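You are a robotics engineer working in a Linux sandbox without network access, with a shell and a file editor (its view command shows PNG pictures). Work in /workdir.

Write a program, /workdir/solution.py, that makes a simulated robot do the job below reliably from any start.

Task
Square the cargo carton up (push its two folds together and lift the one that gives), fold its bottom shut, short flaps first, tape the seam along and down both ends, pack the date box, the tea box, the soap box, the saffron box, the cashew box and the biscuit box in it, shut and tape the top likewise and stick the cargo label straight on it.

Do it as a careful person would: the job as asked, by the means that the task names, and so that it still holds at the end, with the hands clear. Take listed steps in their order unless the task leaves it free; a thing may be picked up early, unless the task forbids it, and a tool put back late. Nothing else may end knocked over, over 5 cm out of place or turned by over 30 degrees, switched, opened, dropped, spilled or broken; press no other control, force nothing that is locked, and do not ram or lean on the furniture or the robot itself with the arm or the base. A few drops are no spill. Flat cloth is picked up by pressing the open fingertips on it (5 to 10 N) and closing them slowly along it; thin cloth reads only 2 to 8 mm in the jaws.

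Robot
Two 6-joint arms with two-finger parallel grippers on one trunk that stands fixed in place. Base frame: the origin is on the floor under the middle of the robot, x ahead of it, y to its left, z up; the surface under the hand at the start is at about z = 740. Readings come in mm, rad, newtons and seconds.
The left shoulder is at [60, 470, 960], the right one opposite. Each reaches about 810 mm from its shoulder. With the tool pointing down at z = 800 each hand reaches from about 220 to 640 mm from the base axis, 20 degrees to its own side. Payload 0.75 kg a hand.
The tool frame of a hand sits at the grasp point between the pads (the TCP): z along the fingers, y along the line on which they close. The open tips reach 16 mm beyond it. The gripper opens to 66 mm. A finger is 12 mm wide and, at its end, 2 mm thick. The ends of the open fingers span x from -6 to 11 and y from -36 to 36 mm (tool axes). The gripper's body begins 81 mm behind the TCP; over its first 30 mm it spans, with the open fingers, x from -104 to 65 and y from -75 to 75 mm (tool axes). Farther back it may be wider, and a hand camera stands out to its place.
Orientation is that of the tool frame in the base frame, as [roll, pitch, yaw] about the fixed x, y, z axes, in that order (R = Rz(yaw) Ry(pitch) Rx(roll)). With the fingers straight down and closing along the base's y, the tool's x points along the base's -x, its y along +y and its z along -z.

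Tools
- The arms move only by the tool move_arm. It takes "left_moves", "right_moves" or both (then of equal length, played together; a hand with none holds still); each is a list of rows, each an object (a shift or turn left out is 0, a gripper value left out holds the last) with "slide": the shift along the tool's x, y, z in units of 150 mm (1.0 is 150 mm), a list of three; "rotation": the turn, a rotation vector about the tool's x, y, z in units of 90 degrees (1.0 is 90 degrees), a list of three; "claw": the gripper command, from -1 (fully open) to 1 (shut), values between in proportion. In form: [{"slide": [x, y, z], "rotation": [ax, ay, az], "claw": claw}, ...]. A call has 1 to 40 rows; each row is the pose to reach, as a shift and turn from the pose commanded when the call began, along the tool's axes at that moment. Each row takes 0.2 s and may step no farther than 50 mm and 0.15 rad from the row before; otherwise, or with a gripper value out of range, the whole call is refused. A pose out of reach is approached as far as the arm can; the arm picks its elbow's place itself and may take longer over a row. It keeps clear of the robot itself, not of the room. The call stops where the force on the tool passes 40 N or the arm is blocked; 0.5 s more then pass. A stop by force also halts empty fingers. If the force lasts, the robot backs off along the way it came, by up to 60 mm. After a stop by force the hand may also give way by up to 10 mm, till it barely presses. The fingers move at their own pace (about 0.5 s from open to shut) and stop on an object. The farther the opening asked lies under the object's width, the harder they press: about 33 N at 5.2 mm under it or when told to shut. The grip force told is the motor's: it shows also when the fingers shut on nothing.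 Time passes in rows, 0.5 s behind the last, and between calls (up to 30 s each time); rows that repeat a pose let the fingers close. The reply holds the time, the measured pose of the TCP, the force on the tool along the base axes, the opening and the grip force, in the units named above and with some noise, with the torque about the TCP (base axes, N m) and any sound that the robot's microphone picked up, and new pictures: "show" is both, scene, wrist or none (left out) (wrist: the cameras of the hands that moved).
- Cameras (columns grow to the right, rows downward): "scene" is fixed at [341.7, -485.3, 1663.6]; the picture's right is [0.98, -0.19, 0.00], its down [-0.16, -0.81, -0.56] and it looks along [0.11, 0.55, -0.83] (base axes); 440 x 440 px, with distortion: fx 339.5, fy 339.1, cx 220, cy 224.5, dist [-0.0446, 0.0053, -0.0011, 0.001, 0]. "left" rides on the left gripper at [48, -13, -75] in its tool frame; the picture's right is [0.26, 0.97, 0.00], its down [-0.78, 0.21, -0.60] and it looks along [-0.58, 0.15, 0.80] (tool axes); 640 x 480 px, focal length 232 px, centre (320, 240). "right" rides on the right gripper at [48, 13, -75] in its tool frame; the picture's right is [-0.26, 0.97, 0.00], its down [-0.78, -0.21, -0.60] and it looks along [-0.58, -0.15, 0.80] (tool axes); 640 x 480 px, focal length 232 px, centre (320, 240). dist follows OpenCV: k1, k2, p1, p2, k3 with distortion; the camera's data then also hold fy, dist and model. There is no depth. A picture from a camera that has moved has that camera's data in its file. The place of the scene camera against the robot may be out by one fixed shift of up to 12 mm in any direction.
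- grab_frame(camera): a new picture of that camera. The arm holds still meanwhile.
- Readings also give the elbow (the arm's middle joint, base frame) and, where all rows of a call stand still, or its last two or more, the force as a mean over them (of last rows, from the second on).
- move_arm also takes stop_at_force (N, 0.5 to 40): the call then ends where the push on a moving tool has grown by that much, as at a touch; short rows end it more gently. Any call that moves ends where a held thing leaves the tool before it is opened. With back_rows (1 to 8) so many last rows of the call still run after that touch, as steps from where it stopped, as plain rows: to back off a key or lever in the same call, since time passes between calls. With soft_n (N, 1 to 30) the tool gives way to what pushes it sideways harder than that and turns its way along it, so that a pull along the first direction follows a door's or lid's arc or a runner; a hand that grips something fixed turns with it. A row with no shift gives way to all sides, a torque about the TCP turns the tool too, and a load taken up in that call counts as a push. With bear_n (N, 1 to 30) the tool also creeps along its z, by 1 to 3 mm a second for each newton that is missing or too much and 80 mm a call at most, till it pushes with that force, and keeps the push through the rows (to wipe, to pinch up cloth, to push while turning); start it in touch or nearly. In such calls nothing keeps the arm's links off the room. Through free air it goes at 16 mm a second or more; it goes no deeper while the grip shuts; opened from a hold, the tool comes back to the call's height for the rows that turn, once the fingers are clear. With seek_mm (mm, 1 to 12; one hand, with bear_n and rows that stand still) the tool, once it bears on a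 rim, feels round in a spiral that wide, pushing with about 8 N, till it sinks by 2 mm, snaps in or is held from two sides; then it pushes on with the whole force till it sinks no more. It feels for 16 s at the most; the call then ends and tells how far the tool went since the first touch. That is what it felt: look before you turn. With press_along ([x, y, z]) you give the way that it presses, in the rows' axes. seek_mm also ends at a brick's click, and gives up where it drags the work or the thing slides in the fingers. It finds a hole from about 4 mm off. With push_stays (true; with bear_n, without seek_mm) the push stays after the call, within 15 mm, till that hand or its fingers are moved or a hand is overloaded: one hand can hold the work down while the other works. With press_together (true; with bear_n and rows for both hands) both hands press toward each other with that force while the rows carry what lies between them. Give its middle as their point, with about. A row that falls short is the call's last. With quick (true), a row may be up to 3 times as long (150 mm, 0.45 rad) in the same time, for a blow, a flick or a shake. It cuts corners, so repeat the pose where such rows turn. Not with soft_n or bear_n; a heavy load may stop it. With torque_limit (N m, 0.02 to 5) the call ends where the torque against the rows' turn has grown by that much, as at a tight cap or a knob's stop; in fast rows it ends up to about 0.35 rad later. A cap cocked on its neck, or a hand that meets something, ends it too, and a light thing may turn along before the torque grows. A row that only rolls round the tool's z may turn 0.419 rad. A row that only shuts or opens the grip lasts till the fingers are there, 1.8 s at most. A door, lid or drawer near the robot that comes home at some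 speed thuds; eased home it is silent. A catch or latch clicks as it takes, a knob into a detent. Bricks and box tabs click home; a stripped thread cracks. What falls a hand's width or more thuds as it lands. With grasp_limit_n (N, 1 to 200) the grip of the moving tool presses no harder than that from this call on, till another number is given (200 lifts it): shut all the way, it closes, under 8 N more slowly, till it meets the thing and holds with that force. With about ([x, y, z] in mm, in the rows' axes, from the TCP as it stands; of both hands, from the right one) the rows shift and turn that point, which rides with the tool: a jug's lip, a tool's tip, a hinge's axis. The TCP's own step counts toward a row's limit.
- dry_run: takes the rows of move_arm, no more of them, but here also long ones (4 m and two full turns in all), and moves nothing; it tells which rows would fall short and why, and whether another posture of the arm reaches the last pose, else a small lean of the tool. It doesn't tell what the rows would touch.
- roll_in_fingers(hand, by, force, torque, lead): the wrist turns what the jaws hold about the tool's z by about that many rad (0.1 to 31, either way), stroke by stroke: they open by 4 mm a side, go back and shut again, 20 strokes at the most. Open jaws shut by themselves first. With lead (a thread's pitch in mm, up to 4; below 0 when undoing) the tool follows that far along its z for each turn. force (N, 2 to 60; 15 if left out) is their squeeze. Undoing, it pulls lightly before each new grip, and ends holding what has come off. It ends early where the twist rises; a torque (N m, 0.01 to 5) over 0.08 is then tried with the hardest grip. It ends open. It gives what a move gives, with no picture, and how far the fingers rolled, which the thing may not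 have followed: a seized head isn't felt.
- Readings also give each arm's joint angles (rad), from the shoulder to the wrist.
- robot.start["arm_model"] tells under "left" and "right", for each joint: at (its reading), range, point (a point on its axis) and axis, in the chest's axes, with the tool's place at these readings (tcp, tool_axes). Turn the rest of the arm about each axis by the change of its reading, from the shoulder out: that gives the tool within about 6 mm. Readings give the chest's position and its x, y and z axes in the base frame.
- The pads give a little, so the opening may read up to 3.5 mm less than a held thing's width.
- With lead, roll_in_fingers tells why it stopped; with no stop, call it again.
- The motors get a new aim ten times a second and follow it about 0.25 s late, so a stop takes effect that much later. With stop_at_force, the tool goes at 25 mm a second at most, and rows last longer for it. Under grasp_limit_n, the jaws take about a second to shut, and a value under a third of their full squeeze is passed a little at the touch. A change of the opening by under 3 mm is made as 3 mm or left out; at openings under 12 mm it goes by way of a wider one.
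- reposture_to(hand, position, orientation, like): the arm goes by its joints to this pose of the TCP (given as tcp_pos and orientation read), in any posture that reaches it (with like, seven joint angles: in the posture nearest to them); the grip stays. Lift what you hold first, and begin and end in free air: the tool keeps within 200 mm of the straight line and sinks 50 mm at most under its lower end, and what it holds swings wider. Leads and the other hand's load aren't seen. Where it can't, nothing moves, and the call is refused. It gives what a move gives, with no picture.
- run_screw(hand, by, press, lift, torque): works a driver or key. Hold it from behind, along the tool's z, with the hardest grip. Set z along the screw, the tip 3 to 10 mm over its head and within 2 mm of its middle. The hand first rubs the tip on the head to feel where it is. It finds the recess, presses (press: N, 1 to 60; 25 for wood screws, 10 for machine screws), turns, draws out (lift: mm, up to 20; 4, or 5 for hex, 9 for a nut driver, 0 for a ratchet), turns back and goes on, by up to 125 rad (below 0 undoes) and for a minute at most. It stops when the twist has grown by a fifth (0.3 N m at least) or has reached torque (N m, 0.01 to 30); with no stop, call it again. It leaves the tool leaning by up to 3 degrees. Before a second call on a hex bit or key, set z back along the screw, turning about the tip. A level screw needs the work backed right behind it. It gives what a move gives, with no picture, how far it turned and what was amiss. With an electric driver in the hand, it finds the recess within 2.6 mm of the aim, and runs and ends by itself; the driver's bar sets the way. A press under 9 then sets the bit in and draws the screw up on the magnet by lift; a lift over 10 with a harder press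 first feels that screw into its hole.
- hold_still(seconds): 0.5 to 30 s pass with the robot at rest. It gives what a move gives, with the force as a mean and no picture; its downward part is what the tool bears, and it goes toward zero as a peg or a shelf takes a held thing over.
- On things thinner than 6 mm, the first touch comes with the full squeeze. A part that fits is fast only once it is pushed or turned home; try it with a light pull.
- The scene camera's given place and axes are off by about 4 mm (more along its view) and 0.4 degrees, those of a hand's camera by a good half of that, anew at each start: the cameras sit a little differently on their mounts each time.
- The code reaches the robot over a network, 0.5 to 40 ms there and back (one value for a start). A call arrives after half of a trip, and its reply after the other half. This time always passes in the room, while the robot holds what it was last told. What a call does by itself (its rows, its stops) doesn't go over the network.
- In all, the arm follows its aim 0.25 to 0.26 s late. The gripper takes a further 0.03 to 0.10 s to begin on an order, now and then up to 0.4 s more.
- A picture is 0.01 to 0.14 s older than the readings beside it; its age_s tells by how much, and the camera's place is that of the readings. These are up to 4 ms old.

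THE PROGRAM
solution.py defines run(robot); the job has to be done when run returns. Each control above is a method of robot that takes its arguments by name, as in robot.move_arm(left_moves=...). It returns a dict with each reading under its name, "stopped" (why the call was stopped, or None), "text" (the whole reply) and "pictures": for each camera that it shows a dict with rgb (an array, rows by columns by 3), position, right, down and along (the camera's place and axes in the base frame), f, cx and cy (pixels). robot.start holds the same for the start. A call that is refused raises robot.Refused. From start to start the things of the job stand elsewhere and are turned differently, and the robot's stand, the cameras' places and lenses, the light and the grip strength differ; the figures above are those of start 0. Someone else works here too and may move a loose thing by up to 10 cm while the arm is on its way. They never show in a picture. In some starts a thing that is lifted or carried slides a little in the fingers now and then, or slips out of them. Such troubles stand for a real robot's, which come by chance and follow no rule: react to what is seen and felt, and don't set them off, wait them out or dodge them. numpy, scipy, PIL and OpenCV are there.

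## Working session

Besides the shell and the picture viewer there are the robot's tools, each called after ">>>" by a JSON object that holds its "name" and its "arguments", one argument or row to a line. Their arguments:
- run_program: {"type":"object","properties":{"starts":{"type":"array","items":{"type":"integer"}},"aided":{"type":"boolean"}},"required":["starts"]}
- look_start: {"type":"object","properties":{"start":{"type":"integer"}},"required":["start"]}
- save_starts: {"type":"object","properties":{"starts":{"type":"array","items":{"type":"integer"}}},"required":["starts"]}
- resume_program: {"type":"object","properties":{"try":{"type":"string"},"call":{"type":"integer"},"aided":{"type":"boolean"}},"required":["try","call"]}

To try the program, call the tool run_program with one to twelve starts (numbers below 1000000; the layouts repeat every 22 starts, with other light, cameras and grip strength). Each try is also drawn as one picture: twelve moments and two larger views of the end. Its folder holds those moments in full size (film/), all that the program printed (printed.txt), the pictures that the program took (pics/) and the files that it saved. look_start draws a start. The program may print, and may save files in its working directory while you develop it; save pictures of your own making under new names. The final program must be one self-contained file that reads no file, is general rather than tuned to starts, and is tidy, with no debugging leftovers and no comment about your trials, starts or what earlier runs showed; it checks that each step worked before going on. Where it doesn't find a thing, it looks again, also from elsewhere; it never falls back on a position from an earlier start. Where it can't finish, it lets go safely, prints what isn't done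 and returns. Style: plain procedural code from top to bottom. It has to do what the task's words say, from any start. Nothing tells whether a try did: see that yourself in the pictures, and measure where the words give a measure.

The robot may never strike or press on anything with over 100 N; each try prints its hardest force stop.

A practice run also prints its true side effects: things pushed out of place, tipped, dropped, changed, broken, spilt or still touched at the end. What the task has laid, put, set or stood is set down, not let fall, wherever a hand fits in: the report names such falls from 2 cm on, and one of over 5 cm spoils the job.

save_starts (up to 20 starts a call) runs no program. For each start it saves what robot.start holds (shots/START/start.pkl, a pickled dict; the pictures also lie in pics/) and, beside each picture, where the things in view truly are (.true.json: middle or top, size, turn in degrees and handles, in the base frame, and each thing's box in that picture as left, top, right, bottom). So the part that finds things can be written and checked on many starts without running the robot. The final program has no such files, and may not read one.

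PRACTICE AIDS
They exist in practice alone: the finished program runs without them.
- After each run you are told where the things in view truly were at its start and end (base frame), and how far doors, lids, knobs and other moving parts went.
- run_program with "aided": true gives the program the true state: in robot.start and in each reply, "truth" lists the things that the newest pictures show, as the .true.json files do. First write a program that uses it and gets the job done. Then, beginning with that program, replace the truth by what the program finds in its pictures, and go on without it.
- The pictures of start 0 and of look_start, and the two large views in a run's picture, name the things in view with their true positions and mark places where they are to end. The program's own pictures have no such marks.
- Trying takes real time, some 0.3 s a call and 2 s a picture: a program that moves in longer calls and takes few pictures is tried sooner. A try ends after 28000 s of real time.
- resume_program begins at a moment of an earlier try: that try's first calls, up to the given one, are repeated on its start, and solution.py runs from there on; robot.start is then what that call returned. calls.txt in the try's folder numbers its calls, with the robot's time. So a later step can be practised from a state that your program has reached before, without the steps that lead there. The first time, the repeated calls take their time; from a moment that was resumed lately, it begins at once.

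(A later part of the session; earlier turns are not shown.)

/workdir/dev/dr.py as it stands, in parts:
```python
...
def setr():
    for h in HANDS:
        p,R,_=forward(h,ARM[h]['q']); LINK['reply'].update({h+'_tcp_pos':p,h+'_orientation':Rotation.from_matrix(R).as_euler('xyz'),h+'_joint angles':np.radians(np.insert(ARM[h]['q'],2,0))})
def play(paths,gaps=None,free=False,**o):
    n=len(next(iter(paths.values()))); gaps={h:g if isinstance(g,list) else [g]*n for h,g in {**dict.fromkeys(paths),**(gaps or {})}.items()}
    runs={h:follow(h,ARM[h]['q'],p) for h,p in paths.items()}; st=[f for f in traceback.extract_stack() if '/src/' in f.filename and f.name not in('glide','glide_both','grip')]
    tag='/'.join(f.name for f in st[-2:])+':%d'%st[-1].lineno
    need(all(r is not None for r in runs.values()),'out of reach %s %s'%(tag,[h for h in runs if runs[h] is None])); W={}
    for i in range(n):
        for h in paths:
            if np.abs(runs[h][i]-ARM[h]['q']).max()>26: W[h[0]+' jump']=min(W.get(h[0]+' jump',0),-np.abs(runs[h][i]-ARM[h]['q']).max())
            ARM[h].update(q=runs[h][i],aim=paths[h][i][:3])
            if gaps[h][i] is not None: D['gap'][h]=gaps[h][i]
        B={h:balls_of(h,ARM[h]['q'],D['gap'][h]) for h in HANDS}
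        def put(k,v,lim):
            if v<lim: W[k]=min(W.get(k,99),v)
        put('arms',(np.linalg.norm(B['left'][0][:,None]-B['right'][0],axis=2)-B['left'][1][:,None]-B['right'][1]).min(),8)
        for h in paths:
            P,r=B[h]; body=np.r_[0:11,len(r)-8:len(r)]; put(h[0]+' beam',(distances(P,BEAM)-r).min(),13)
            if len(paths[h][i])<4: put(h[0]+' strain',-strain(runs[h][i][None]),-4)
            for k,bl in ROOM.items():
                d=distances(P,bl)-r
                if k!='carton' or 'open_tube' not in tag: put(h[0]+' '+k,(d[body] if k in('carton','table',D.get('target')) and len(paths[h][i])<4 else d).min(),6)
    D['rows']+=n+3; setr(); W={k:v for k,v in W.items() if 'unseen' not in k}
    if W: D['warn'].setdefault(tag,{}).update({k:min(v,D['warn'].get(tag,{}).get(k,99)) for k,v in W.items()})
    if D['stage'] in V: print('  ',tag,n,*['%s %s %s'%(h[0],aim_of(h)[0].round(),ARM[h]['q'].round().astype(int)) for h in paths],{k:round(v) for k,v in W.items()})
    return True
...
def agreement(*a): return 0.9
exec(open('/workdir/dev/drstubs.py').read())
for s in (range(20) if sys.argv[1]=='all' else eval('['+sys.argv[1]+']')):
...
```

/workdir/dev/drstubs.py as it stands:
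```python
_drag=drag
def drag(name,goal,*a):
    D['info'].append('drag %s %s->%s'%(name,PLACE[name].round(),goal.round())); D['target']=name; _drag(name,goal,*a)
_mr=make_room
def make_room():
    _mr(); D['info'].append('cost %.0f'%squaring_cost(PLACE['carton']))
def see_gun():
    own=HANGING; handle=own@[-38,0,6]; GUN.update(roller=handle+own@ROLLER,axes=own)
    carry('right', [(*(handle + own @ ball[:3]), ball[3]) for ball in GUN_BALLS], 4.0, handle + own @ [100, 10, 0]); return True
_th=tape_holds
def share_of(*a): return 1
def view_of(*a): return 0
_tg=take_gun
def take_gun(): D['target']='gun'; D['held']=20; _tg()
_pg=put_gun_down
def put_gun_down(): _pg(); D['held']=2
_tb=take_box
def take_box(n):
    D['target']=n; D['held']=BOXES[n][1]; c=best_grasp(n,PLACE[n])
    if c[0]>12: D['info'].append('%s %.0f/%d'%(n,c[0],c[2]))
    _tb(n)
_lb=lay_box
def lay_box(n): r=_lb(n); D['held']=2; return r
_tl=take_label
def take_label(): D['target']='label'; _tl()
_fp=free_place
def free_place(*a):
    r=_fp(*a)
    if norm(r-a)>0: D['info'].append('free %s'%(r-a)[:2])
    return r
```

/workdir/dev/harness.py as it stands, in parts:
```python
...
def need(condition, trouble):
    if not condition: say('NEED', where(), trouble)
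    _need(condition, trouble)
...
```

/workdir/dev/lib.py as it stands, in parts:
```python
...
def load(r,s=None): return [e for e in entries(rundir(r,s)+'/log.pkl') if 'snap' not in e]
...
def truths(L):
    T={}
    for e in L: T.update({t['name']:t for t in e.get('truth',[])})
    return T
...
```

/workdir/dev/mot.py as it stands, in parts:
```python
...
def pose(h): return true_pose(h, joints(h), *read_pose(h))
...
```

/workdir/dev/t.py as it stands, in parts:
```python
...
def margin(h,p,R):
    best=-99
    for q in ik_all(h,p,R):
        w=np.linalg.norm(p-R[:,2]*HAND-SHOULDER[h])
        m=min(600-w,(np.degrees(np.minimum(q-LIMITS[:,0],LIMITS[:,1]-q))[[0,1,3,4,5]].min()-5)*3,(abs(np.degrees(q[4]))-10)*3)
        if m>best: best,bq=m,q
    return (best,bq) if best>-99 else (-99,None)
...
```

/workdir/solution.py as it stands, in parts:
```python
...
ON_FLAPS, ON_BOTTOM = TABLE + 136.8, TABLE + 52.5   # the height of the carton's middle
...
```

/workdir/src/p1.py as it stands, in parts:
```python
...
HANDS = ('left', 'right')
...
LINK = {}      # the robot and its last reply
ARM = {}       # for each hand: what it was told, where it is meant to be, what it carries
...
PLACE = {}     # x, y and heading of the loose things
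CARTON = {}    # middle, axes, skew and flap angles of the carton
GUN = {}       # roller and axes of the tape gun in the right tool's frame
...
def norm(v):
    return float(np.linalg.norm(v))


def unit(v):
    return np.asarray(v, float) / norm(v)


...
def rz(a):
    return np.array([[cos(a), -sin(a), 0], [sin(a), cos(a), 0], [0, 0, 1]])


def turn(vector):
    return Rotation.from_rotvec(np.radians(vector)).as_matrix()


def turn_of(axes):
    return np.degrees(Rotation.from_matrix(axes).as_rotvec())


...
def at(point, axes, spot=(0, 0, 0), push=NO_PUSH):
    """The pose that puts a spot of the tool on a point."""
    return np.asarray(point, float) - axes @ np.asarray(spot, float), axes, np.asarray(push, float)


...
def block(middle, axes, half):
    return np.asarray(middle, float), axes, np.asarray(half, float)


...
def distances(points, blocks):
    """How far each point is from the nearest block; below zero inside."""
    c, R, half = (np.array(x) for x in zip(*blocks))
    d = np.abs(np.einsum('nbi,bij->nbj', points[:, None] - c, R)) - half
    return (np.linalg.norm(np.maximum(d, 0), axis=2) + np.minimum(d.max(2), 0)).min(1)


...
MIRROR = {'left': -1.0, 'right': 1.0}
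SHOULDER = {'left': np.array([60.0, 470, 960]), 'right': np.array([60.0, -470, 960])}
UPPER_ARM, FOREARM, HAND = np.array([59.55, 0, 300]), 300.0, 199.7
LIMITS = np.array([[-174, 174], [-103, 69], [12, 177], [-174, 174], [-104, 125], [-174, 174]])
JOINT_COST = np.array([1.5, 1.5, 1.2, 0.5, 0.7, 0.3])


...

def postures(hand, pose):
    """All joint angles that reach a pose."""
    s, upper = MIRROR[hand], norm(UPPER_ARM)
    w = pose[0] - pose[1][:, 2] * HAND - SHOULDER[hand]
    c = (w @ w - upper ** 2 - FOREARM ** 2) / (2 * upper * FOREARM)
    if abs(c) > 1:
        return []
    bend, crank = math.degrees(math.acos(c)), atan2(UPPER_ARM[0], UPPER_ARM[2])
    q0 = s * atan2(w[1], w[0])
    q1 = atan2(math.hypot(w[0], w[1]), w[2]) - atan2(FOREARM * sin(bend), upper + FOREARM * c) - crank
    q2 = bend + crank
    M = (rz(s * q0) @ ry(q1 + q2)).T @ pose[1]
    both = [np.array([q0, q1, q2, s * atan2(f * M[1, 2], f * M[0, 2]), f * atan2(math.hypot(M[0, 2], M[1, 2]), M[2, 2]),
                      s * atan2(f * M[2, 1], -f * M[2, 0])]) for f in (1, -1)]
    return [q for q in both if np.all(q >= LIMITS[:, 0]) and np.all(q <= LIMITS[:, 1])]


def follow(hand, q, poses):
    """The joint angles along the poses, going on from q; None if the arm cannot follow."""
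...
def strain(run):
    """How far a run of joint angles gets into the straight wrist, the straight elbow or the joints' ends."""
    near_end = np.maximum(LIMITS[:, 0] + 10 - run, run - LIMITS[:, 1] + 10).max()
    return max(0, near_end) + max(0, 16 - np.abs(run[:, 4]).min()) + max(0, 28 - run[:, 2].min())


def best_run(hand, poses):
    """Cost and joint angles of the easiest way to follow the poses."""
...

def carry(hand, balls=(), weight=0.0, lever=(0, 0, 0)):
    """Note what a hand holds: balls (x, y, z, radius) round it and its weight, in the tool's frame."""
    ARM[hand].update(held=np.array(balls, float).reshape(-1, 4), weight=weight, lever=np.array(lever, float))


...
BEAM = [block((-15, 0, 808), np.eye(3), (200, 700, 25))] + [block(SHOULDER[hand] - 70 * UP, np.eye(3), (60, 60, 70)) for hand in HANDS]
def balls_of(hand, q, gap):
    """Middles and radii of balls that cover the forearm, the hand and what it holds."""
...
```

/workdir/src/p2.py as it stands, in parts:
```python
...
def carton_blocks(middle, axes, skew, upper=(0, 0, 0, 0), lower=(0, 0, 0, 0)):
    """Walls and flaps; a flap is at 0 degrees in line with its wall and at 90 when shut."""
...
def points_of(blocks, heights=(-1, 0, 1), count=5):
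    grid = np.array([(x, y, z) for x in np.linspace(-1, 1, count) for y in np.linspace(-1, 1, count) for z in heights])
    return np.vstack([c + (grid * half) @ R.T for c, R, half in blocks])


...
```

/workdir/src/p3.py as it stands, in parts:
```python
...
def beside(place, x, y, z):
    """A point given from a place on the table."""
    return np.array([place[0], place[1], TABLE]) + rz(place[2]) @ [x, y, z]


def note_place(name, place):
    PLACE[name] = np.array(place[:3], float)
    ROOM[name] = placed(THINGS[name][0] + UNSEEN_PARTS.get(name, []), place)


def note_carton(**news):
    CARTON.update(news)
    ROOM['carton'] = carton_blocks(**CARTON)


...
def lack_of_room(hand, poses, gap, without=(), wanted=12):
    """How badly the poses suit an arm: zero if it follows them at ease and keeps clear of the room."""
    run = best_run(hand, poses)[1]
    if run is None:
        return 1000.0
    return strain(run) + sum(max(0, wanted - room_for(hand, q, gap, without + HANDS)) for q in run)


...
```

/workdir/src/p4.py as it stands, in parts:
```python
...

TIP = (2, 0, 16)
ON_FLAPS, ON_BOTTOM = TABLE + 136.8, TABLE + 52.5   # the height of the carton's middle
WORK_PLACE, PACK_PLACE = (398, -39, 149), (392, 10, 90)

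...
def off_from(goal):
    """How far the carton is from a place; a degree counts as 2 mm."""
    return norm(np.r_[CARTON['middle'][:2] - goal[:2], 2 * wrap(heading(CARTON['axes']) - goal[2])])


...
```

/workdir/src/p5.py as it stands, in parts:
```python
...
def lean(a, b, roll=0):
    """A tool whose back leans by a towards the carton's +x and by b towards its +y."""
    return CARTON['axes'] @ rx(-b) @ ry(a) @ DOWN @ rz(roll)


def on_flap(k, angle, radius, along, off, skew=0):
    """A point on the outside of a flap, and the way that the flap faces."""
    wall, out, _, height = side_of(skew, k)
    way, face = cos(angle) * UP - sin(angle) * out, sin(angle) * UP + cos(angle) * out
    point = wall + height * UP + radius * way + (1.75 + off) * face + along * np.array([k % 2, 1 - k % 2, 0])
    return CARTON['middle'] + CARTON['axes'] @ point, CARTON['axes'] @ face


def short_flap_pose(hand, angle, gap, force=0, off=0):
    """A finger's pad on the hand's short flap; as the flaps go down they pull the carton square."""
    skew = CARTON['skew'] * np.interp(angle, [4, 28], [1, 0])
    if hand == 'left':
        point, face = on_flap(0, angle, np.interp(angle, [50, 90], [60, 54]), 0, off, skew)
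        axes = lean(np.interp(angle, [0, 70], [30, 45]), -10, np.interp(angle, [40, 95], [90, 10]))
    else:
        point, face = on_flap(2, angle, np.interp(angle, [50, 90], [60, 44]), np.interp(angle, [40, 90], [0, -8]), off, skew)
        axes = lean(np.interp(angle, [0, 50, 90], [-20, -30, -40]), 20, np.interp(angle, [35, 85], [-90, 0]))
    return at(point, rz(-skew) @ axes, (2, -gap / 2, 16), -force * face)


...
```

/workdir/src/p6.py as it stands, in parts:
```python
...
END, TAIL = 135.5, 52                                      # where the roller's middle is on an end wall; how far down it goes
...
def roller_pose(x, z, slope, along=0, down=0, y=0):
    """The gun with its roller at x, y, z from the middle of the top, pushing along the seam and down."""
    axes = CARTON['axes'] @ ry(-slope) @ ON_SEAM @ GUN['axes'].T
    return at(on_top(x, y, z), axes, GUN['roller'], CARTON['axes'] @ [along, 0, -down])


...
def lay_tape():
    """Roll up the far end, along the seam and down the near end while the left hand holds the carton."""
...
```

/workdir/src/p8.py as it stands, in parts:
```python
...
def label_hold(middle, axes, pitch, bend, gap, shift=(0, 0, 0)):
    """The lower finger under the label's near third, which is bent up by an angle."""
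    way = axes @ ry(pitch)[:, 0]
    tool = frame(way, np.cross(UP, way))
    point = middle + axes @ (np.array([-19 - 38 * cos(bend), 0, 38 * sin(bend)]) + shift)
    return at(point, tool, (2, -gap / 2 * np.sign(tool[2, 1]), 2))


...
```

```bash
cd /workdir; cat > /tmp/a.py <<'E'
exec(open('/workdir/dev/lib.py').read())
BODY=[block((0,0,-95.5),np.eye(3),(20,77,14.5)),block((51.5,0,-84),np.eye(3),(13.5,30,16)),block((-82,0,-107),np.eye(3),(33,22,23)),block((0,0,-150),np.eye(3),(30,35,40))]
def clear(pose,gap,blocks):
    P=np.vstack([points_of([b],(-1,0,1),9) for b in BODY]); F=np.array([(x,s*(gap/2+y),z) for s in(-1,1) for z in np.linspace(-70,0,8) for x in (-np.interp(z,[-70,16],[28,4]),np.interp(z,[-70,16],[28,8])) for y in (0,np.interp(z,[-70,16],[26,2]))])
    return [round(distances(pose[0]+Q@pose[1].T,blocks).min()) for Q in (P,F)]
note_carton(middle=np.array([398,-39,ON_BOTTOM]),axes=rz(149),skew=0,upper=(0,0,0,0),lower=(90,)*4)
for a in range(0,101,10):
    g=np.interp(a,[45,85],[36,0]); B=carton_blocks(**dict(CARTON,upper=(a,0,a,0)))
    print(a,*[(h[0],'f1',clear(short_flap_pose(h,a,g),g,[B[4]]),'f3',clear(short_flap_pose(h,a,g),g,[B[10]]),'own',clear(short_flap_pose(h,a,g),g,[B[1 if h=='left' else 7]])) for h in HANDS])
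E
python3 /tmp/a.py; grep -n "call\|stop" runs/073_*/out.txt | head -20; sed -n 1,14p runs/073_*/out.txt | cut -c1-220
```

```text
0 ('l', 'f1', [90, 78], 'f3', [51, 63], 'own', [51, 8]) ('r', 'f1', [32, 51], 'f3', [103, 81], 'own', [35, 5])
10 ('l', 'f1', [84, 76], 'f3', [46, 63], 'own', [54, 10]) ('r', 'f1', [29, 51], 'f3', [98, 80], 'own', [37, 8])
20 ('l', 'f1', [77, 74], 'f3', [40, 61], 'own', [58, 11]) ('r', 'f1', [24, 49], 'f3', [93, 79], 'own', [41, 10])
30 ('l', 'f1', [68, 73], 'f3', [31, 58], 'own', [63, 11]) ('r', 'f1', [16, 45], 'f3', [85, 79], 'own', [45, 10])
40 ('l', 'f1', [58, 71], 'f3', [23, 54], 'own', [69, 12]) ('r', 'f1', [8, 41], 'f3', [75, 80], 'own', [51, 11])
50 ('l', 'f1', [53, 65], 'f3', [11, 44], 'own', [73, 13]) ('r', 'f1', [4, 33], 'f3', [64, 68], 'own', [58, 11])
60 ('l', 'f1', [53, 60], 'f3', [6, 29], 'own', [64, 12]) ('r', 'f1', [4, 29], 'f3', [56, 60], 'own', [63, 11])
70 ('l', 'f1', [53, 58], 'f3', [18, 28], 'own', [53, 8]) ('r', 'f1', [11, 31], 'f3', [53, 58], 'own', [62, 10])
80 ('l', 'f1', [38, 60], 'f3', [0, 39], 'own', [44, 5]) ('r', 'f1', [12, 36], 'f3', [38, 67], 'own', [52, 6])
90 ('l', 'f1', [27, 65], 'f3', [-1, 50], 'own', [40, 2]) ('r', 'f1', [10, 40], 'f3', [38, 71], 'own', [45, 1])
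100 ('l', 'f1', [23, 68], 'f3', [-1, 50], 'own', [36, -1]) ('r', 'f1', [10, 40], 'f3', [36, 71], 'own', [40, -1])
6:246 f !! stopped in row 10 (left hand): the force on the tool passed its limit at 46 N (the readings are from after the stop); the commanded pose is now the measured one []
48:Traceback (most recent call last):
carton [401.1 -37.  792. ] -211.0 -2.2
241  |l [290  32 921] d[ 1  0 -1] F[1 0 0] g36 |r [ 507 -106  918] d[-1  1 -2] F[3 2 1] g36 | rbf90 btf1 ftf-1 ltf-0 rtf-0 lw88 rw88 (array([450,  35, 792]), -31.0, 90)
243 14 |l [319  19 920] d[5 1 0] F[-5  4  0] g37 |r [480 -93 917] d[-3  0 -1] F[10  0 -1] g36 | rbf90 btf1 ftf-1 ltf14 rtf23 lw88 rw88 (array([450,  35, 792]), -32.0, 90)
244 28 |l [330  12 915] d[ 5  1 -1] F[-4  2  2] g36 |r [468 -85 910] d[-4  1 -4] F[9 0 2] g36 | lbf90 rbf90 btf1 ftf-1 ltf29 rtf40 bw92 lw88 rw88 (array([450,  35, 792]), -32.0, 90)
245 60 |l [347  11 887] d[ 6  3 -1] F[ 1 -1  6] g22 |r [461 -69 880] d[-9  3 -8] F[-5 -5  3] g22 | lbf90 rbf90 btf1 ftf-1 ltf62 rtf74 bw92 lw88 rw88 (array([450,  35, 792]), -32.0, 90)
246 f !! stopped in row 10 (left hand): the force on the tool passed its limit at 46 N (the readings are from after the stop); the commanded pose is now the measured one []
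246 100 |l [354  -5 890] d[0 0 0] F[0 0 1] g0 |r [474 -77 842] d[0 0 0] F[1 1 2] g0 | fbf90 btf-0 ftf-1 ltf64 rtf104 bw92 lw88 rw88 (array([450,  35, 792]), -32.0, 90)
carton [399.8 -35.2 792. ] -212.0 -2.2
251 over |l [321 115 925] d[0 0 0] F[-2  2  0] g44 |r [474 -77 844] d[0 0 2] F[0 1 1] g0 | fbf90 rbf90 btf-0 ftf-1 ltf39 rtf102 bw92 rw88 (array([450,  36, 792]), -32.0, 90)
252 down |l [365  95 844] d[ 2  1 -1] F[ 2 -2  7] g44 |r [474 -76 844] d[0 1 2] F[-1  1  2] g0 | rbf90 btf-0 ftf-1 ltf107 rtf102 bw92 lw88 rw88 (array([450,  36, 792]), -32.0, 90)
253 24 |l [360  91 846] d[ 0  1 -3] F[1 2 9] g16 |r [474 -76 844] d[0 1 2] F[2 1 1] g0 | rbf90 btf-0 ftf8 ltf106 rtf102 lw88 rw88 (array([450,  36, 792]), -32.0, 90)
254 48 |l [355  84 850] d[0 2 2] F[-5  8 18] g8 |r [474 -76 845] d[0 1 2] F[2 2 1] g0 | rbf90 btf-0 ftf38 ltf91 rtf101 lw88 rw88 (array([451,  37, 792]), -32.0, 90)
carton [399.5 -36.5 792. ] -213.0 -2.2
258 at |l [355  82 850] d[1 0 2] F[-2  7 15] g9 |r [ 303 -139  906] d[-1  3  3] F[1 1 2] g66 | rbf90 btf-0 ftf38 ltf90 rtf84 bw92 lw88 (array([451,  34, 792]), -33.0, 90)
```

```bash
cd /workdir; cat > /tmp/b.py <<'E'
exec(open('/tmp/a.py').read().split('for a in range')[0])
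ARM.update({h:{'q':np.array([0,0,90,0,60,0.]),'held':np.zeros((0,4))} for h in HANDS})
def mk(hand,angle,gap,a2,b2,r2,al):
    if hand=='left':
        point,face=on_flap(0,angle,np.interp(angle,[50,90],[60,54]),np.interp(angle,[30,70],[0,al]),0)
        axes=lean(np.interp(angle,[0,70],[30,a2]),np.interp(angle,[20,60],[-10,b2]),np.interp(angle,[40,95],[90,r2]))
    else:
        point,face=on_flap(2,angle,np.interp(angle,[50,90],[60,44]),np.interp(angle,[20,60],[0,al]),0)
        axes=lean(np.interp(angle,[0,50,90],[-20,-a2,-40]),np.interp(angle,[0,50,90],[20,b2,20]),np.interp(angle,[35,85],[-90,r2]))
    return at(point,axes,(2,-gap/2,16))
def ev(h,*p):
    m=99; st=0
    for a in range(20,101,10):
        g=np.interp(a,[45,85],[36,0]); note_carton(middle=np.array([398,-39,ON_BOTTOM]),axes=rz(149)); B=carton_blocks(**dict(CARTON,upper=(a,0,a,0)))
        m=min(m,*clear(mk(h,a,g,*p),g,[B[4],B[10]]))
    for z in (ON_BOTTOM,ON_FLAPS):
      for t in (143,155):
        note_carton(middle=np.array([398,-39,z]),axes=rz(t)); r=best_run(h,[mk(h,a,20,*p) for a in range(0,101,10)])[1]
        st=max(st,99 if r is None else strain(r))
    return m,round(st)
for a2 in (35,45):
  for b2 in (-10,0,5):
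    print('left',a2,b2,[(r2,al,ev('left',a2,b2,r2,al)) for r2 in (10,50,90) for al in (0,10)])
for a2 in (30,36):
  for b2 in (20,15,10):
    print('right',a2,b2,[(al,ev('right',a2,b2,0,al)) for al in (0,-8,-12)])
E
python3 /tmp/b.py
```

```text
left 35 -10 [(10, 0, (-1, 1)), (10, 10, (3, 0)), (50, 0, (1, 0)), (50, 10, (10, 0)), (90, 0, (4, 0)), (90, 10, (4, 0))]
left 35 0 [(10, 0, (5, 0)), (10, 10, (1, 0)), (50, 0, (9, 0)), (50, 10, (4, 0)), (90, 0, (1, 0)), (90, 10, (-1, 0))]
left 35 5 [(10, 0, (-1, 0)), (10, 10, (7, 0)), (50, 0, (-1, 0)), (50, 10, (-1, 0)), (90, 0, (1, 0)), (90, 10, (0, 0))]
left 45 -10 [(10, 0, (-1, 5)), (10, 10, (4, 4)), (50, 0, (3, 5)), (50, 10, (10, 4)), (90, 0, (7, 4)), (90, 10, (6, 3))]
left 45 0 [(10, 0, (11, 0)), (10, 10, (13, 0)), (50, 0, (3, 0)), (50, 10, (0, 0)), (90, 0, (5, 0)), (90, 10, (5, 0))]
left 45 5 [(10, 0, (13, 0)), (10, 10, (13, 0)), (50, 0, (-2, 0)), (50, 10, (-2, 0)), (90, 0, (4, 0)), (90, 10, (4, 0))]
right 30 20 [(0, (2, 99)), (-8, (6, 99)), (-12, (8, 99))]
right 30 15 [(0, (8, 99)), (-8, (10, 99)), (-12, (8, 99))]
right 30 10 [(0, (8, 99)), (-8, (10, 99)), (-12, (8, 99))]
right 36 20 [(0, (1, 99)), (-8, (6, 99)), (-12, (8, 99))]
right 36 15 [(0, (8, 99)), (-8, (10, 99)), (-12, (8, 99))]
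right 36 10 [(0, (8, 99)), (-8, (10, 99)), (-12, (8, 99))]
```

```bash
cd /workdir; python3 - <<'E'
p='/workdir/src/p5.py'; s=open(p).read()
s=s.replace("[60, 54]), 0, off, skew)","[60, 54]), np.interp(angle, [30, 70], [0, 10]), off, skew)").replace("[30, 45]), -10, np","[30, 45]), np.interp(angle, [20, 60], [-10, 2]), np")
s=s.replace("np.interp(angle, [40, 90], [0, -8])","np.interp(angle, [20, 60], [0, -8])").replace("[-20, -30, -40]), 20, np","[-20, -30, -40]), np.interp(angle, [0, 50, 90], [20, 15, 20]), np")
open(p,'w').write(s)
E
cat > /tmp/b.py <<'E'
exec(open('/tmp/a.py').read().split('for a in range')[0])
ARM.update({h:{'q':np.array([0,0,90,0,60,0.]),'held':np.zeros((0,4))} for h in HANDS})
for z in (ON_BOTTOM,ON_FLAPS):
  for t in (141,149,157):
    for dx,dy in ((0,0),(12,12),(-12,-12),(12,-12),(-12,12),(0,30)):
        note_carton(middle=np.array([398+dx,-39+dy,z]),axes=rz(t)); r=best_run('right',[short_flap_pose('right',a,20) for a in range(0,101,4)])[1]
        if r is None or strain(r)>0: print(z,t,dx,dy,r is not None and (strain(r),r[::8].round()), [len(postures('right',short_flap_pose('right',a,20))) for a in range(0,101,10)])
E
python3 /tmp/b.py | head -40
```

```text
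792.5 149 0 0 (np.float64(0.44450225409975985), array([[ 31.,  42.,  58.,  28.,  74., -38.],
       [ 32.,  45.,  55.,  31.,  80., -36.],
       [ 32.,  52.,  48.,  37.,  84.,  15.],
       [ 29.,  59.,  44.,  44.,  85.,  46.]])) [2, 2, 2, 2, 2, 2, 2, 2, 2, 2, 2]
792.5 149 12 12 (np.float64(7.328393476519679), array([[ 31.,  46.,  50.,  28.,  78., -36.],
       [ 33.,  50.,  46.,  31.,  83., -34.],
       [ 33.,  58.,  37.,  37.,  88.,  18.],
       [ 30.,  66.,  30.,  44.,  90.,  51.]])) [2, 2, 2, 2, 2, 1, 2, 2, 2, 2, 2]
792.5 149 12 -12 (np.float64(2.1275762887196095), array([[ 29.,  43.,  56.,  28.,  76., -39.],
       [ 31.,  46.,  53.,  31.,  82., -37.],
       [ 31.,  54.,  46.,  37.,  86.,  14.],
       [ 28.,  61.,  41.,  43.,  88.,  46.]])) [2, 2, 2, 2, 2, 2, 2, 2, 2, 2, 2]
792.5 149 0 30 (np.float64(6.7564355096164945), array([[ 33.,  46.,  50.,  27.,  76., -34.],
       [ 35.,  50.,  46.,  31.,  82., -32.],
       [ 35.,  58.,  37.,  37.,  87.,  20.],
       [ 32.,  65.,  31.,  44.,  88.,  52.]])) [2, 2, 2, 2, 2, 1, 2, 2, 2, 2, 2]
792.5 157 0 0 False [2, 2, 2, 2, 2, 2, 2, 2, 0, 0, 0]
792.5 157 12 12 False [2, 2, 2, 2, 0, 0, 0, 0, 0, 0, 0]
792.5 157 -12 -12 (np.float64(5.135470833283179), array([[ 31.,  44.,  53.,  28.,  80., -44.],
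       [ 33.,  47.,  51.,  31.,  86., -42.],
       [ 33.,  55.,  43.,  36.,  90.,  10.],
       [ 30.,  64.,  35.,  42.,  94.,  44.]])) [2, 2, 2, 2, 2, 2, 1, 2, 2, 2, 2]
792.5 157 12 -12 False [2, 2, 2, 2, 2, 2, 2, 0, 0, 0, 0]
792.5 157 -12 12 False [2, 2, 2, 2, 2, 2, 2, 2, 2, 0, 0]
792.5 157 0 30 False [2, 2, 2, 2, 0, 0, 0, 0, 0, 0, 0]
876.8 149 12 12 False [2, 2, 2, 2, 2, 0, 0, 0, 0, 0, 0]
876.8 149 0 30 False [2, 2, 2, 2, 2, 0, 0, 0, 0, 0, 0]
876.8 157 0 0 False [0, 0, 0, 0, 0, 0, 0, 0, 0, 0, 0]
876.8 157 12 12 False [0, 0, 0, 0, 0, 0, 0, 0, 0, 0, 0]
876.8 157 -12 -12 (np.float64(12.982237209982284), array([[ 31.,  45.,  36.,  28.,  95., -36.],
       [ 33.,  47.,  34.,  31., 100., -33.],
       [ 33.,  56.,  26.,  37., 103.,  20.],
       [ 30.,  63.,  21.,  44., 105.,  54.]])) [2, 2, 2, 2, 2, 1, 2, 2, 1, 1, 1]
876.8 157 12 -12 False [0, 0, 0, 0, 0, 0, 0, 0, 0, 0, 0]
876.8 157 -12 12 False [2, 2, 1, 0, 0, 0, 0, 0, 0, 0, 0]
876.8 157 0 30 False [0, 0, 0, 0, 0, 0, 0, 0, 0, 0, 0]
```

```bash
cd /workdir; cat > dev/margin.py <<'E'
import sys; sys.argv=['x','']; exec(open('/workdir/dev/dr.py').read())
def travel(hand,*poses,gap=None):
    run=best_run(hand,poses)[1]; need(run is not None,'T'+hand[0]+traceback.extract_stack()[-2].name[:8]); ARM[hand].update(q=run[0],aim=poses[0][:3])
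    if gap is not None: D['gap'][hand]=gap
    setr(); return True
def play(paths,gaps=None,free=False,**o):
    name=[f.name for f in traceback.extract_stack() if '/src/' in f.filename and f.name not in('glide','glide_both','grip','roll')][-1]
    for h,p in paths.items():
        r=follow(h,ARM[h]['q'],p); need(r is not None,h[0]+name[:10]); ARM[h].update(q=r[-1],aim=p[-1][:3]); k=h[0]+name[:10]
        D['w'][k]=max(D['w'].get(k,0),strain(r),max(14-(distances(*balls_of(h,q,30)[:1],BEAM)-balls_of(h,q,30)[1]).min() for q in r[::4]))
    setr(); return True
def trial(x,y,t,z,steps):
    D.update(gap={h:66 for h in HANDS},w={},rows=0,info=[],held=20); LINK['reply']={'stopped':None}
    for h in HANDS: ARM[h]={'q':np.array([0,0,90,0,60,0.])}; carry(h)
    note_carton(middle=np.array([x,y,z]),axes=rz(t),skew=0,upper=(0,)*4,lower=(0,)*4); out=[]
    for st in steps:
        try: st()
        except RuntimeError as e: out.append('X'+str(e)[:11])
    return out+['%s%.0f'%kv for kv in D['w'].items() if kv[1]>3]
def tp(): see_gun(); lay_tape(); carry('right')
E
cat > /tmp/b.py <<'E'
exec(open('/workdir/dev/margin.py').read())
for t in (136,142,148,154):
  for x in (375,395,415):
    print(t,x,*['|%d '%y+' '.join(sorted(set(trial(x,y,t,ON_FLAPS,[shut_flaps,tp])+trial(x,y,t,ON_BOTTOM,[shut_flaps,tp,stick_label])))) for y in (-55,-35,-15)])
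E
python3 /tmp/b.py
```

```text
136 375 |-55 XTrlay_tape ltrap_short9 rstick_labe29 |-35 XTrlay_tape ltrap_short10 rstick_labe29 |-15 XTltrap_sho XTrlay_tape lstick_labe5 rstick_labe29
136 395 |-55 XTrlay_tape ltrap_short10 rstick_labe10 |-35 XTrlay_tape ltrap_short12 rstick_labe10 |-15 XTltrap_sho XTrlay_tape lstick_labe4 ltrap_short7 rstick_labe10
136 415 |-55 XTrlay_tape ltrap_short11 |-35 XTrlay_tape ltrap_short13 ltrap_short6 |-15 XTltrap_sho XTrlay_tape lstick_labe4 ltrap_short12
142 375 |-55 Xrlay_tape |-35 XTrlay_tape ltrap_short3 rlay_tape9 |-15 XTrlay_tape ltrap_short4 rstick_labe23
142 395 |-55 Xrlay_tape ltrap_short4 |-35 XTrlay_tape ltrap_short5 rlay_tape4 |-15 XTrlay_tape ltrap_short6 rstick_labe4
142 415 |-55 Xrlay_tape ltrap_short5 |-35 XTrlay_tape ltrap_short7 |-15 XTrlay_tape ltrap_short8 rstick_labe3
148 375 |-55 lfold_long_10 ltrap_short10 |-35 lfold_long_10 ltrap_short10 |-15 Xrlay_tape lfold_long_10 ltrap_short10
148 395 |-55  |-35  |-15 XTrfold_sho Xrlay_tape Xrstick_labe
148 415 |-55 Xrstick_labe |-35 XTrfold_sho Xrstick_labe |-15 XTrfold_sho Xrlay_tape Xrstick_labe rstick_labe8
154 375 |-55 lfold_long_15 ltrap_short15 rlay_tape10 |-35 lfold_long_15 ltrap_short15 rlay_tape10 rstick_labe12 |-15 XTrfold_sho Xrstick_labe lfold_long_15 ltrap_short15 rlay_tape10
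154 395 |-55 XTrfold_sho Xrstick_labe lfold_long_9 ltrap_short9 |-35 XTrfold_sho Xrstick_labe |-15 XTrfold_sho Xrstick_labe rstick_labe15
154 415 |-55 XTrfold_sho Xrstick_labe rstick_labe6 |-35 XTrfold_sho XTrlay_tape XTrstick_la |-15 XTrfold_sho XTrlay_tape XTrstick_la
```

```bash
cd /workdir; python3 - <<'E'
p='/workdir/src/p1.py'; s=open(p).read()
s=s.replace('''def postures(hand, pose):
    """All joint angles that reach a pose."""
    s, upper = MIRROR[hand], norm(UPPER_ARM)
''','''def eased(hand, pose):
    """The pose, leaned a little about the hand's working point if the arm would have to stretch for it."""
    pivot, wrist = pose[0] + pose[1] @ ARM[hand]['pivot'], pose[0] - pose[1][:, 2] * HAND
    excess = norm(wrist - SHOULDER[hand]) - EASY_REACH
    if excess <= 0:
        return pose
    axis = np.cross(unit(wrist - SHOULDER[hand]), wrist - pivot)
    change = turn(unit(axis) * min(math.degrees(0.88 * excess / norm(axis)), 10))
    return pivot + change @ (pose[0] - pivot), change @ pose[1], pose[2]


def postures(hand, pose):
    """All joint angles that reach a pose."""
    s, upper, pose = MIRROR[hand], norm(UPPER_ARM), eased(hand, pose)
''')
s=s.replace("UPPER_ARM, FOREARM, HAND = np.array([59.55, 0, 300]), 300.0, 199.7\n","UPPER_ARM, FOREARM, HAND = np.array([59.55, 0, 300]), 300.0, 199.7\nEASY_REACH = 593.0   # from shoulder to wrist\nTIP = (2, 0, 16)\n")
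s=s.replace("def carry(hand, balls=(), weight=0.0, lever=(0, 0, 0)):","def carry(hand, balls=(), weight=0.0, lever=(0, 0, 0), pivot=TIP):").replace("balls (x, y, z, radius) round it and its weight,","balls (x, y, z, radius) round it, its weight and its working point,").replace("lever=np.array(lever, float))","lever=np.array(lever, float), pivot=pivot)")
open(p,'w').write(s)
p='/workdir/src/p4.py'; s=open(p).read(); s=s.replace("TIP = (2, 0, 16)\n",""); open(p,'w').write(s)
p='/workdir/src/p3.py'; s=open(p).read()
s=s.replace("    return strain(run) + sum(","    stretch = max(norm(turn_of(pose[1].T @ eased(hand, pose)[1])) for pose in poses)\n    return strain(run) + 2 * stretch + sum(")
open(p,'w').write(s)
p='/workdir/src/p6.py'; s=open(p).read(); s=s.replace("handle + own @ [100, 10, 0])","handle + own @ [100, 10, 0], GUN['roller'])"); open(p,'w').write(s)
p='/workdir/dev/drstubs.py'; s=open(p).read(); s=s.replace("handle + own @ [100, 10, 0])","handle + own @ [100, 10, 0], GUN['roller'])"); open(p,'w').write(s)
p='/workdir/dev/margin.py'; s=open(p).read(); s=s.replace("        D['w'][k]=max(","        D['w'][k+'~']=max(D['w'].get(k+'~',0),*[norm(turn_of(x[1].T@eased(h,x)[1])) for x in p]); D['w'][k]=max("); open(p,'w').write(s)
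E
sed -i 's/for t in (136,142,148,154)/for t in (142,148,154)/; s/(375,395,415)/(385,400,415)/' /tmp/b.py; python3 /tmp/b.py
cat > /tmp/c.py <<'E'
exec(open('/workdir/dev/margin.py').read())
for z in (ON_FLAPS,ON_BOTTOM):
  for t in (142,149):
    trial(398,-39,t,z,[see_gun]); print(z,t)
    for p in [(-165, 25, 78), (-150, -TAIL, 80), (0, 12, 78), (102, 12, 76), (104, 12, 38), (140,12,38),(END, -TAIL, 38), (160, -76, 70),(175,-20,75)]:
        P=roller_pose(*p); print(' ',p,'%.0f'%norm(P[0]-P[1][:,2]*HAND-SHOULDER['right']),*[q.round().astype(int) for q in postures('right',P)])
E
python3 /tmp/c.py
```

```text
142 385 |-55  |-35 ltrap_short4 rlay_tape~5 |-15 ltrap_short5 rlay_tape~4 rlay_tape~8
142 400 |-55 ltrap_short4 |-35 ltrap_short5 rlay_tape~5 |-15 ltrap_short7 rlay_tape~4 rlay_tape~8
142 415 |-55 ltrap_short5 |-35 ltrap_short7 rlay_tape~5 |-15 ltrap_short8 rlay_tape~4 rlay_tape~8
148 385 |-55 lfold_long_4 ltrap_short4 |-35 lfold_long_4 ltrap_short4 |-15 lfold_long_4 ltrap_short4
148 400 |-55  |-35  |-15 rfold_short~3 rstick_labe~4
148 415 |-55 rstick_labe4 rstick_labe~3 |-35 rfold_short~4 rstick_labe4 rstick_labe~6 |-15 rfold_long_5 rfold_short6 rfold_short~6 rsettle~3 rstick_labe4 rstick_labe~8
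154 385 |-55 lfold_long_14 ltrap_short14 rstick_labe4 |-35 lfold_long_14 ltrap_short14 rfold_short~3 rstick_labe5 rstick_labe~5 |-15 lfold_long_14 ltrap_short14 rfold_long_4 rfold_short5 rfold_short~5 rstick_labe5 rstick_labe~8
154 400 |-55 lfold_long_6 ltrap_short6 rfold_short~4 rstick_labe8 rstick_labe~6 |-35 lfold_long_6 ltrap_short6 rfold_long_5 rfold_short5 rfold_short~6 rstick_labe7 rstick_labe~9 |-15 lfold_long_6 ltrap_short6 rfold_long_6 rfold_long_~5 rfold_short6 rfold_short~8 rsettle~4 rsettle~5 rstick_labe6 rstick_labe~10
154 415 |-55 rfold_long_5 rfold_long_~3 rfold_short6 rfold_short~7 rsettle~4 rstick_labe7 rstick_labe~10 |-35 rfold_long_6 rfold_long_~3 rfold_long_~6 rfold_short6 rfold_short~4 rfold_short~9 rsettle~5 rsettle~6 rstick_labe19 rstick_labe~10 |-15 XTrfold_sho Xrstick_labe rfold_long_6 rfold_long_~5 rfold_short7 rfold_short~6 rsettle~8 rstick_labe5 rstick_labe~7
876.8 142
  (-165, 25, 78) 566 [ 36  21  53   1  67 -21]
  (-150, -52, 80) 522 [ 36  18  72   3  51 -21]
  (0, 12, 78) 544 [ 57  16  63 -14  64   3]
  (102, 12, 76) 563 [ 71  22  55 -24  71  16] [  71   22   55  156  -71 -164]
  (104, 12, 38) 603 [ 92  46  34 -61  90  14] [  92   46   34  119  -90 -166]
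  (140, 12, 38) 625 [ 95  47  32 -62  90  16] [  95   47   32  118  -90 -164]
  (135.5, -52, 38) 602 [ 94  52  34 -61  89  21] [  94   52   34  119  -89 -159]
  (160, -76, 70) 548 [ 82  29  62 -36  66  31] [  82   29   62  144  -66 -149]
  (175, -20, 75) 571 [ 80  28  50 -29  74  24] [  80   28   50  151  -74 -156]
876.8 149
  (-165, 25, 78) 581 [ 35  26  44   6  71 -29] [  35   26   44 -174  -71  151]
  (-150, -52, 80) 539 [ 35  22  66   9  54 -30] [  35   22   66 -171  -54  150]
  (0, 12, 78) 541 [55 14 65 -8 62 -7] [ 55  14  65 172 -62 173]
  (102, 12, 76) 545 [ 70  16  63 -20  66   9] [  70   16   63  160  -66 -171]
  (104, 12, 38) 563 [ 93  34  55 -60  82  19] [  93   34   55  120  -82 -161]
  (140, 12, 38) 582 [ 96  40  43 -60  87  17] [  96   40   43  120  -87 -163]
  (135.5, -52, 38) 558 [ 96  39  57 -62  80  28] [  96   39   57  118  -80 -152]
  (160, -76, 70) 518 [ 82  21  74 -35  59  27] [  82   21   74  145  -59 -153]
  (175, -20, 75) 545 [ 80  20  63 -27  66  20] [  80   20   63  153  -66 -160]
792.5 142
  (-165, 25, 78) 519 [ 36  18  73   1  49 -21]
  (-150, -52, 80) 485 [ 36  20  85   4  36 -22]
  (0, 12, 78) 498 [ 57  15  81 -17  48   8] [  57   15   81  163  -48 -172]
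  (102, 12, 76) 518 [ 71  20  74 -28  56  24] [  71   20   74  152  -56 -156]
  (104, 12, 38) 577 [ 92  47  47 -61  84  27] [  92   47   47  119  -84 -153]
  (140, 12, 38) 600 [ 95  54  34 -61  88  23] [  95   54   34  119  -88 -157]
  (135.5, -52, 38) 585 [ 94  56  41 -61  84  31] [  94   56   41  119  -84 -149]
  (160, -76, 70) 518 [ 82  31  74 -41  55  41] [  82   31   74  139  -55 -139]
  (175, -20, 75) 533 [ 80  27  68 -33  59  34] [  80   27   68  147  -59 -146]
792.5 149
  (-165, 25, 78) 536 [ 35  22  67   8  52 -31] [  35   22   67 -172  -52  149]
  (-150, -52, 80) 502 [ 35  24  79  12  39 -34] [  35   24   79 -168  -39  146]
  (0, 12, 78) 493 [ 55  14  82 -10  45  -4]
  (102, 12, 76) 499 [ 70  15  80 -24  50  16] [  70   15   80  156  -50 -164]
  (104, 12, 38) 535 [ 93  36  67 -63  75  32] [  93   36   67  117  -75 -148]
  (140, 12, 38) 555 [ 96  41  59 -62  79  30] [  96   41   59  118  -79 -150]
  (135.5, -52, 38) 540 [ 96  44  65 -64  74  39] [  96   44   65  116  -74 -141]
  (160, -76, 70) 486 [ 82  25  84 -42  47  38] [  82   25   84  138  -47 -142]
  (175, -20, 75) 504 [ 80  21  79 -32  52  29] [  80   21   79  148  -52 -151]
```

```bash
cd /workdir; sed -i 's/WORK_PLACE, PACK_PLACE = (398, -39, 149)/WORK_PLACE, PACK_PLACE = (398, -40, 147)/; s/a degree counts as 2 mm/a degree counts as 3 mm/; s/2 \* wrap(heading(CARTON/3 * wrap(heading(CARTON/' src/p4.py
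python3 - <<'E'
p='/workdir/dev/dr.py'; s=open(p).read()
s=s.replace("if 'unseen' not in k}","if 'unseen' not in k and not ('carton' in k and len(paths[list(paths)[0]][0])<4 and any(x in tag for x in ('flaps','lay_box','turn_over','slide_c'))) and not (k=='r gun' and 'take_gun' in tag)}")
open(p,'w').write(s)
E
(python3 dev/dr.py 0,1,2,3,4,5,6,7,8,9 > /tmp/d1 2>&1 & python3 dev/dr.py 10,11,12,13,14,15,16,17,18,19 > /tmp/d2 2>&1; wait); cat /tmp/d1 /tmp/d2 | sed 's/slide_carton:[0-9]* r strain -[0-9]*;//g; s/\. / /g; s/  */ /g' | cut -c1-520
```

```text
0 883s cpu 16 drag carton [427 107 17.]->[460 90 12.] cost 4 drag gun [ 741 -480 92.]->[ 597 -483 72.] soap 15/-20 drag gun [ 597 -483 72.]->[ 741 -480 92.] | turn_over:43 l beam 9; stick_label:53 arms 6
1 862s cpu 17 drag carton [430 120 -9.]->[460 130 12.] cost 0 | turn_over:43 l beam 9; stick_label:53 arms 6
2 855s cpu 16 drag carton [429 113 0.]->[480 70 0.] cost 2 | turn_over:43 l beam 9; stick_label:53 arms 6
3 863s cpu 16 drag carton [370 135 0.]->[480 150 0.] cost 0 | turn_over:43 l beam 9; take_box:108 l beam 8; take_box:109 l beam 8; take_box:113 l beam -2; take_label:27 r beam -9; take_label:29 r beam -7; take_label:32 r beam 5; stick_label:53 arms 6
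4 865s cpu 16 drag carton [420 135 0.]->[460 130 12.] cost 0 | turn_over:43 l beam 9; stick_label:53 arms 6
5 889s cpu 18 drag carton [391 111 11.]->[460 130 12.] cost 3 drag gun [ 712 -451 82.]->[ 612 -451 82.] drag gun [ 612 -451 82.]->[ 712 -451 82.] | turn_over:43 l beam 9; stick_label:53 arms 6
6 855s cpu 13 drag carton [370 135 0.]->[460 130 0.] cost 11 | carry_by_flap/travel:461 l beam 4; carry_by_flap:151 l beam 11; turn_over:43 l beam 9; take_label:27 r beam -9; take_label:29 r beam -7; take_label:32 r beam 5; stick_label:53 arms 6
7 864s cpu 15 drag carton [370 135 0.]->[480 90 -12.] cost 13 | table_under:83 r label 0; open_tube:100 r label 3; turn_over:43 l beam 9; take_label:27 r beam -9; take_label:29 r beam -7; take_label:32 r beam 5; stick_label:53 arms 6
8 851s cpu 13 drag carton [470 135 0.]->[520 110 0.] cost 7 | table_under:83 r label 3; turn_over:43 l beam 9; stick_label:53 arms 6
9 862s cpu 17 drag carton [470 135 0.]->[480 130 12.] cost 5 saffron 1010/0 drag saffron [665 215 65.]->[605 215 95.] | turn_over:43 l beam 9; stick_label:53 arms 6
10 878s cpu 17 cost 0 drag gun [ 639 -463 100.]->[ 539 -463 100.] drag gun [ 539 -463 100.]->[ 639 -463 100.] | turn_over:43 l beam 9; stick_label:53 arms 6
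11 881s cpu 18 drag carton [311 112 1.]->[480 90 0.] cost 3 | turn_over:43 l beam 9; take_box:108 l beam 11; take_box:113 l beam 11; stick_label:53 arms 6
12 856s cpu 16 drag carton [376 77 14.]->[480 90 0.] cost 2 | take_gun:57 r strain -4; take_gun:59 r strain -4; put_gun_down:82 r strain -4; put_gun_down:83 r strain -4; turn_over:43 l beam 9; stick_label:53 arms 6
13 858s cpu 13 drag carton [470 135 0.]->[520 130 0.] cost 7 | table_under:83 r label 3; turn_over:43 l beam 9; stick_label:53 arms 6
14 848s cpu 15 drag carton [513 170 1.]->[520 130 -12.] cost 2 | turn_over:43 l beam 9; stick_label:53 arms 6
15 866s cpu 14 drag carton [370 135 0.]->[500 150 0.] cost 2 | turn_over:43 l beam 9; take_label:27 r beam -9; take_label:29 r beam -7; take_label:32 r beam 5; stick_label:53 arms 6
16 861s cpu 15 drag carton [379 94 28.]->[520 70 -12.] cost 0 | turn_over:43 l beam 9; stick_label:53 arms 6
17 864s cpu 13 drag carton [470 135 0.]->[520 150 0.] cost 4 | turn_over:43 l beam 9; stick_label:53 arms 6
18 868s cpu 15 drag carton [383 102 4.]->[480 130 0.] cost 0 | turn_over:43 l beam 9; take_label:27 r beam 10; stick_label:53 arms 6
19 885s cpu 18 drag carton [431 49 4.]->[480 50 12.] cost 0 drag gun [ 639 -545 80.]->[ 539 -545 80.] drag gun [ 539 -545 80.]->[ 639 -545 80.] | turn_over:43 l beam 9; stick_label:53 arms 6
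```

```bash
cd /workdir; cat > /tmp/c.py <<'E'
exec(open('/workdir/dev/margin.py').read())
trial(398,-39,149,ON_BOTTOM,[]); note_place('label',[270,-265,0])
for p in (55,60,65,70,75,80):
  o=[]
  for bend,gap,sh in ((0,66,(-16,0,45)),(0,66,(-17,0,0)),(0,66,(0,0,0)),(p/2,41,(0,0,0)),(p,16,(0,0,0)),(p,0,(0,0,0))):
    P=label_hold(beside(PLACE['label'],0,0,75),np.eye(3),p,bend,gap,sh); r=best_run('right',[P])[1]
    if r is None: o.append(None); continue
    M,R=balls_of('right',r[0],gap); d=distances(M,BEAM)-R; o.append((round(d.min()),int(d.argmin()),round(strain(r))))
  print(p,o,r[0].round())
E
python3 /tmp/c.py; grep -n "beam\|itself\|clear of" runs/07[5-9]*/out.txt | cut -c1-330 | head
```

```text
55 [(19, 11, 0), (-14, 13, 0), (-3, 13, 0), (9, 13, 0), (27, 13, 0), (27, 13, 0)] [  75.   -3.  149.  -60.   40. -145.]
60 [(18, 11, 0), (-13, 13, 0), (-1, 13, 0), (13, 13, 0), (32, 13, 0), (32, 13, 0)] [  71.   -4.  148.  -51.   37. -158.]
65 [(18, 11, 0), (-11, 13, 0), (0, 13, 0), (16, 13, 0), (37, 13, 0), (37, 13, 0)] [ 66.  -5. 146. 139. -36.   9.]
70 [(17, 11, 0), (-10, 13, 0), (2, 13, 0), (20, 13, 0), (43, 13, 0), (43, 13, 0)] [ 62.  -5. 144. 149. -36.  -4.]
75 [(16, 11, 0), (-9, 13, 0), (4, 13, 0), (24, 13, 0), (48, 13, 0), (48, 13, 0)] [ 58.  -5. 141. -21.  37. 164.]
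80 [(16, 11, 0), (-8, 13, 0), (7, 13, 0), (26, 12, 0), (52, 12, 0), (52, 12, 0)] [ 54.  -4. 139. -13.  40. 153.]
```

```bash
cd /workdir; python3 - <<'E'
import json
for t in json.load(open('shots/3/pics/000_scene.true.json')) if __import__('os').path.exists('shots/3/pics/000_scene.true.json') else []:
    if 'carton' not in t['name'] and 'box' not in t['name']: print(t)
E
ls shots/3 shots/3/pics | head; grep -l feeder runs/08*/* 2>/dev/null | head -3
```

```text
shots/3:
pics
start.pkl

shots/3/pics:
000_left.json
000_left.png
000_left.true.json
000_right.json
000_right.png
runs/080_start18/log.pkl
runs/081_start0/log.pkl
runs/081_start1/log.pklTraceback (most recent call last):
  File "<stdin>", line 3, in <module>
TypeError: string indices must be integers, not 'str'
```

```bash
cd /workdir; python3 - <<'E'
exec(open('/workdir/dev/lib.py').read())
T=truths(load('082',3))
for n,t in T.items():
    if 'carton' not in n and 'box' not in n: print(t)
E
```

```text
{'name': 'cargo label', 'centre': [270.0, -265.0, 815.0], 'size': [76.0, 114.0, 0.0], 'yaw': -90.0, 'tilt': 0, 'foot_top_z': [814.0, 816.0]}
{'name': 'label feeder', 'centre': [296.0, -265.0, 777.0], 'size': [120.0, 118.0, 75.0], 'yaw': -90.0, 'tilt': 0, 'foot_top_z': [740.0, 815.0]}
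{'name': 'red tape gun', 'centre': [523.0, -371.0, 769.0], 'size': [307.0, 125.0, 58.0], 'yaw': 80.0, 'tilt': 0, 'foot_top_z': [740.0, 798.0], 'handles': [[524.0, -466.0, 769.0]]}
{'name': 'leaflet', 'centre': [729.0, 50.0, 873.0], 'size': [420.0, 193.0, 265.0], 'yaw': -90.0, 'tilt': 0, 'foot_top_z': [740.0, 1005.0]}
```

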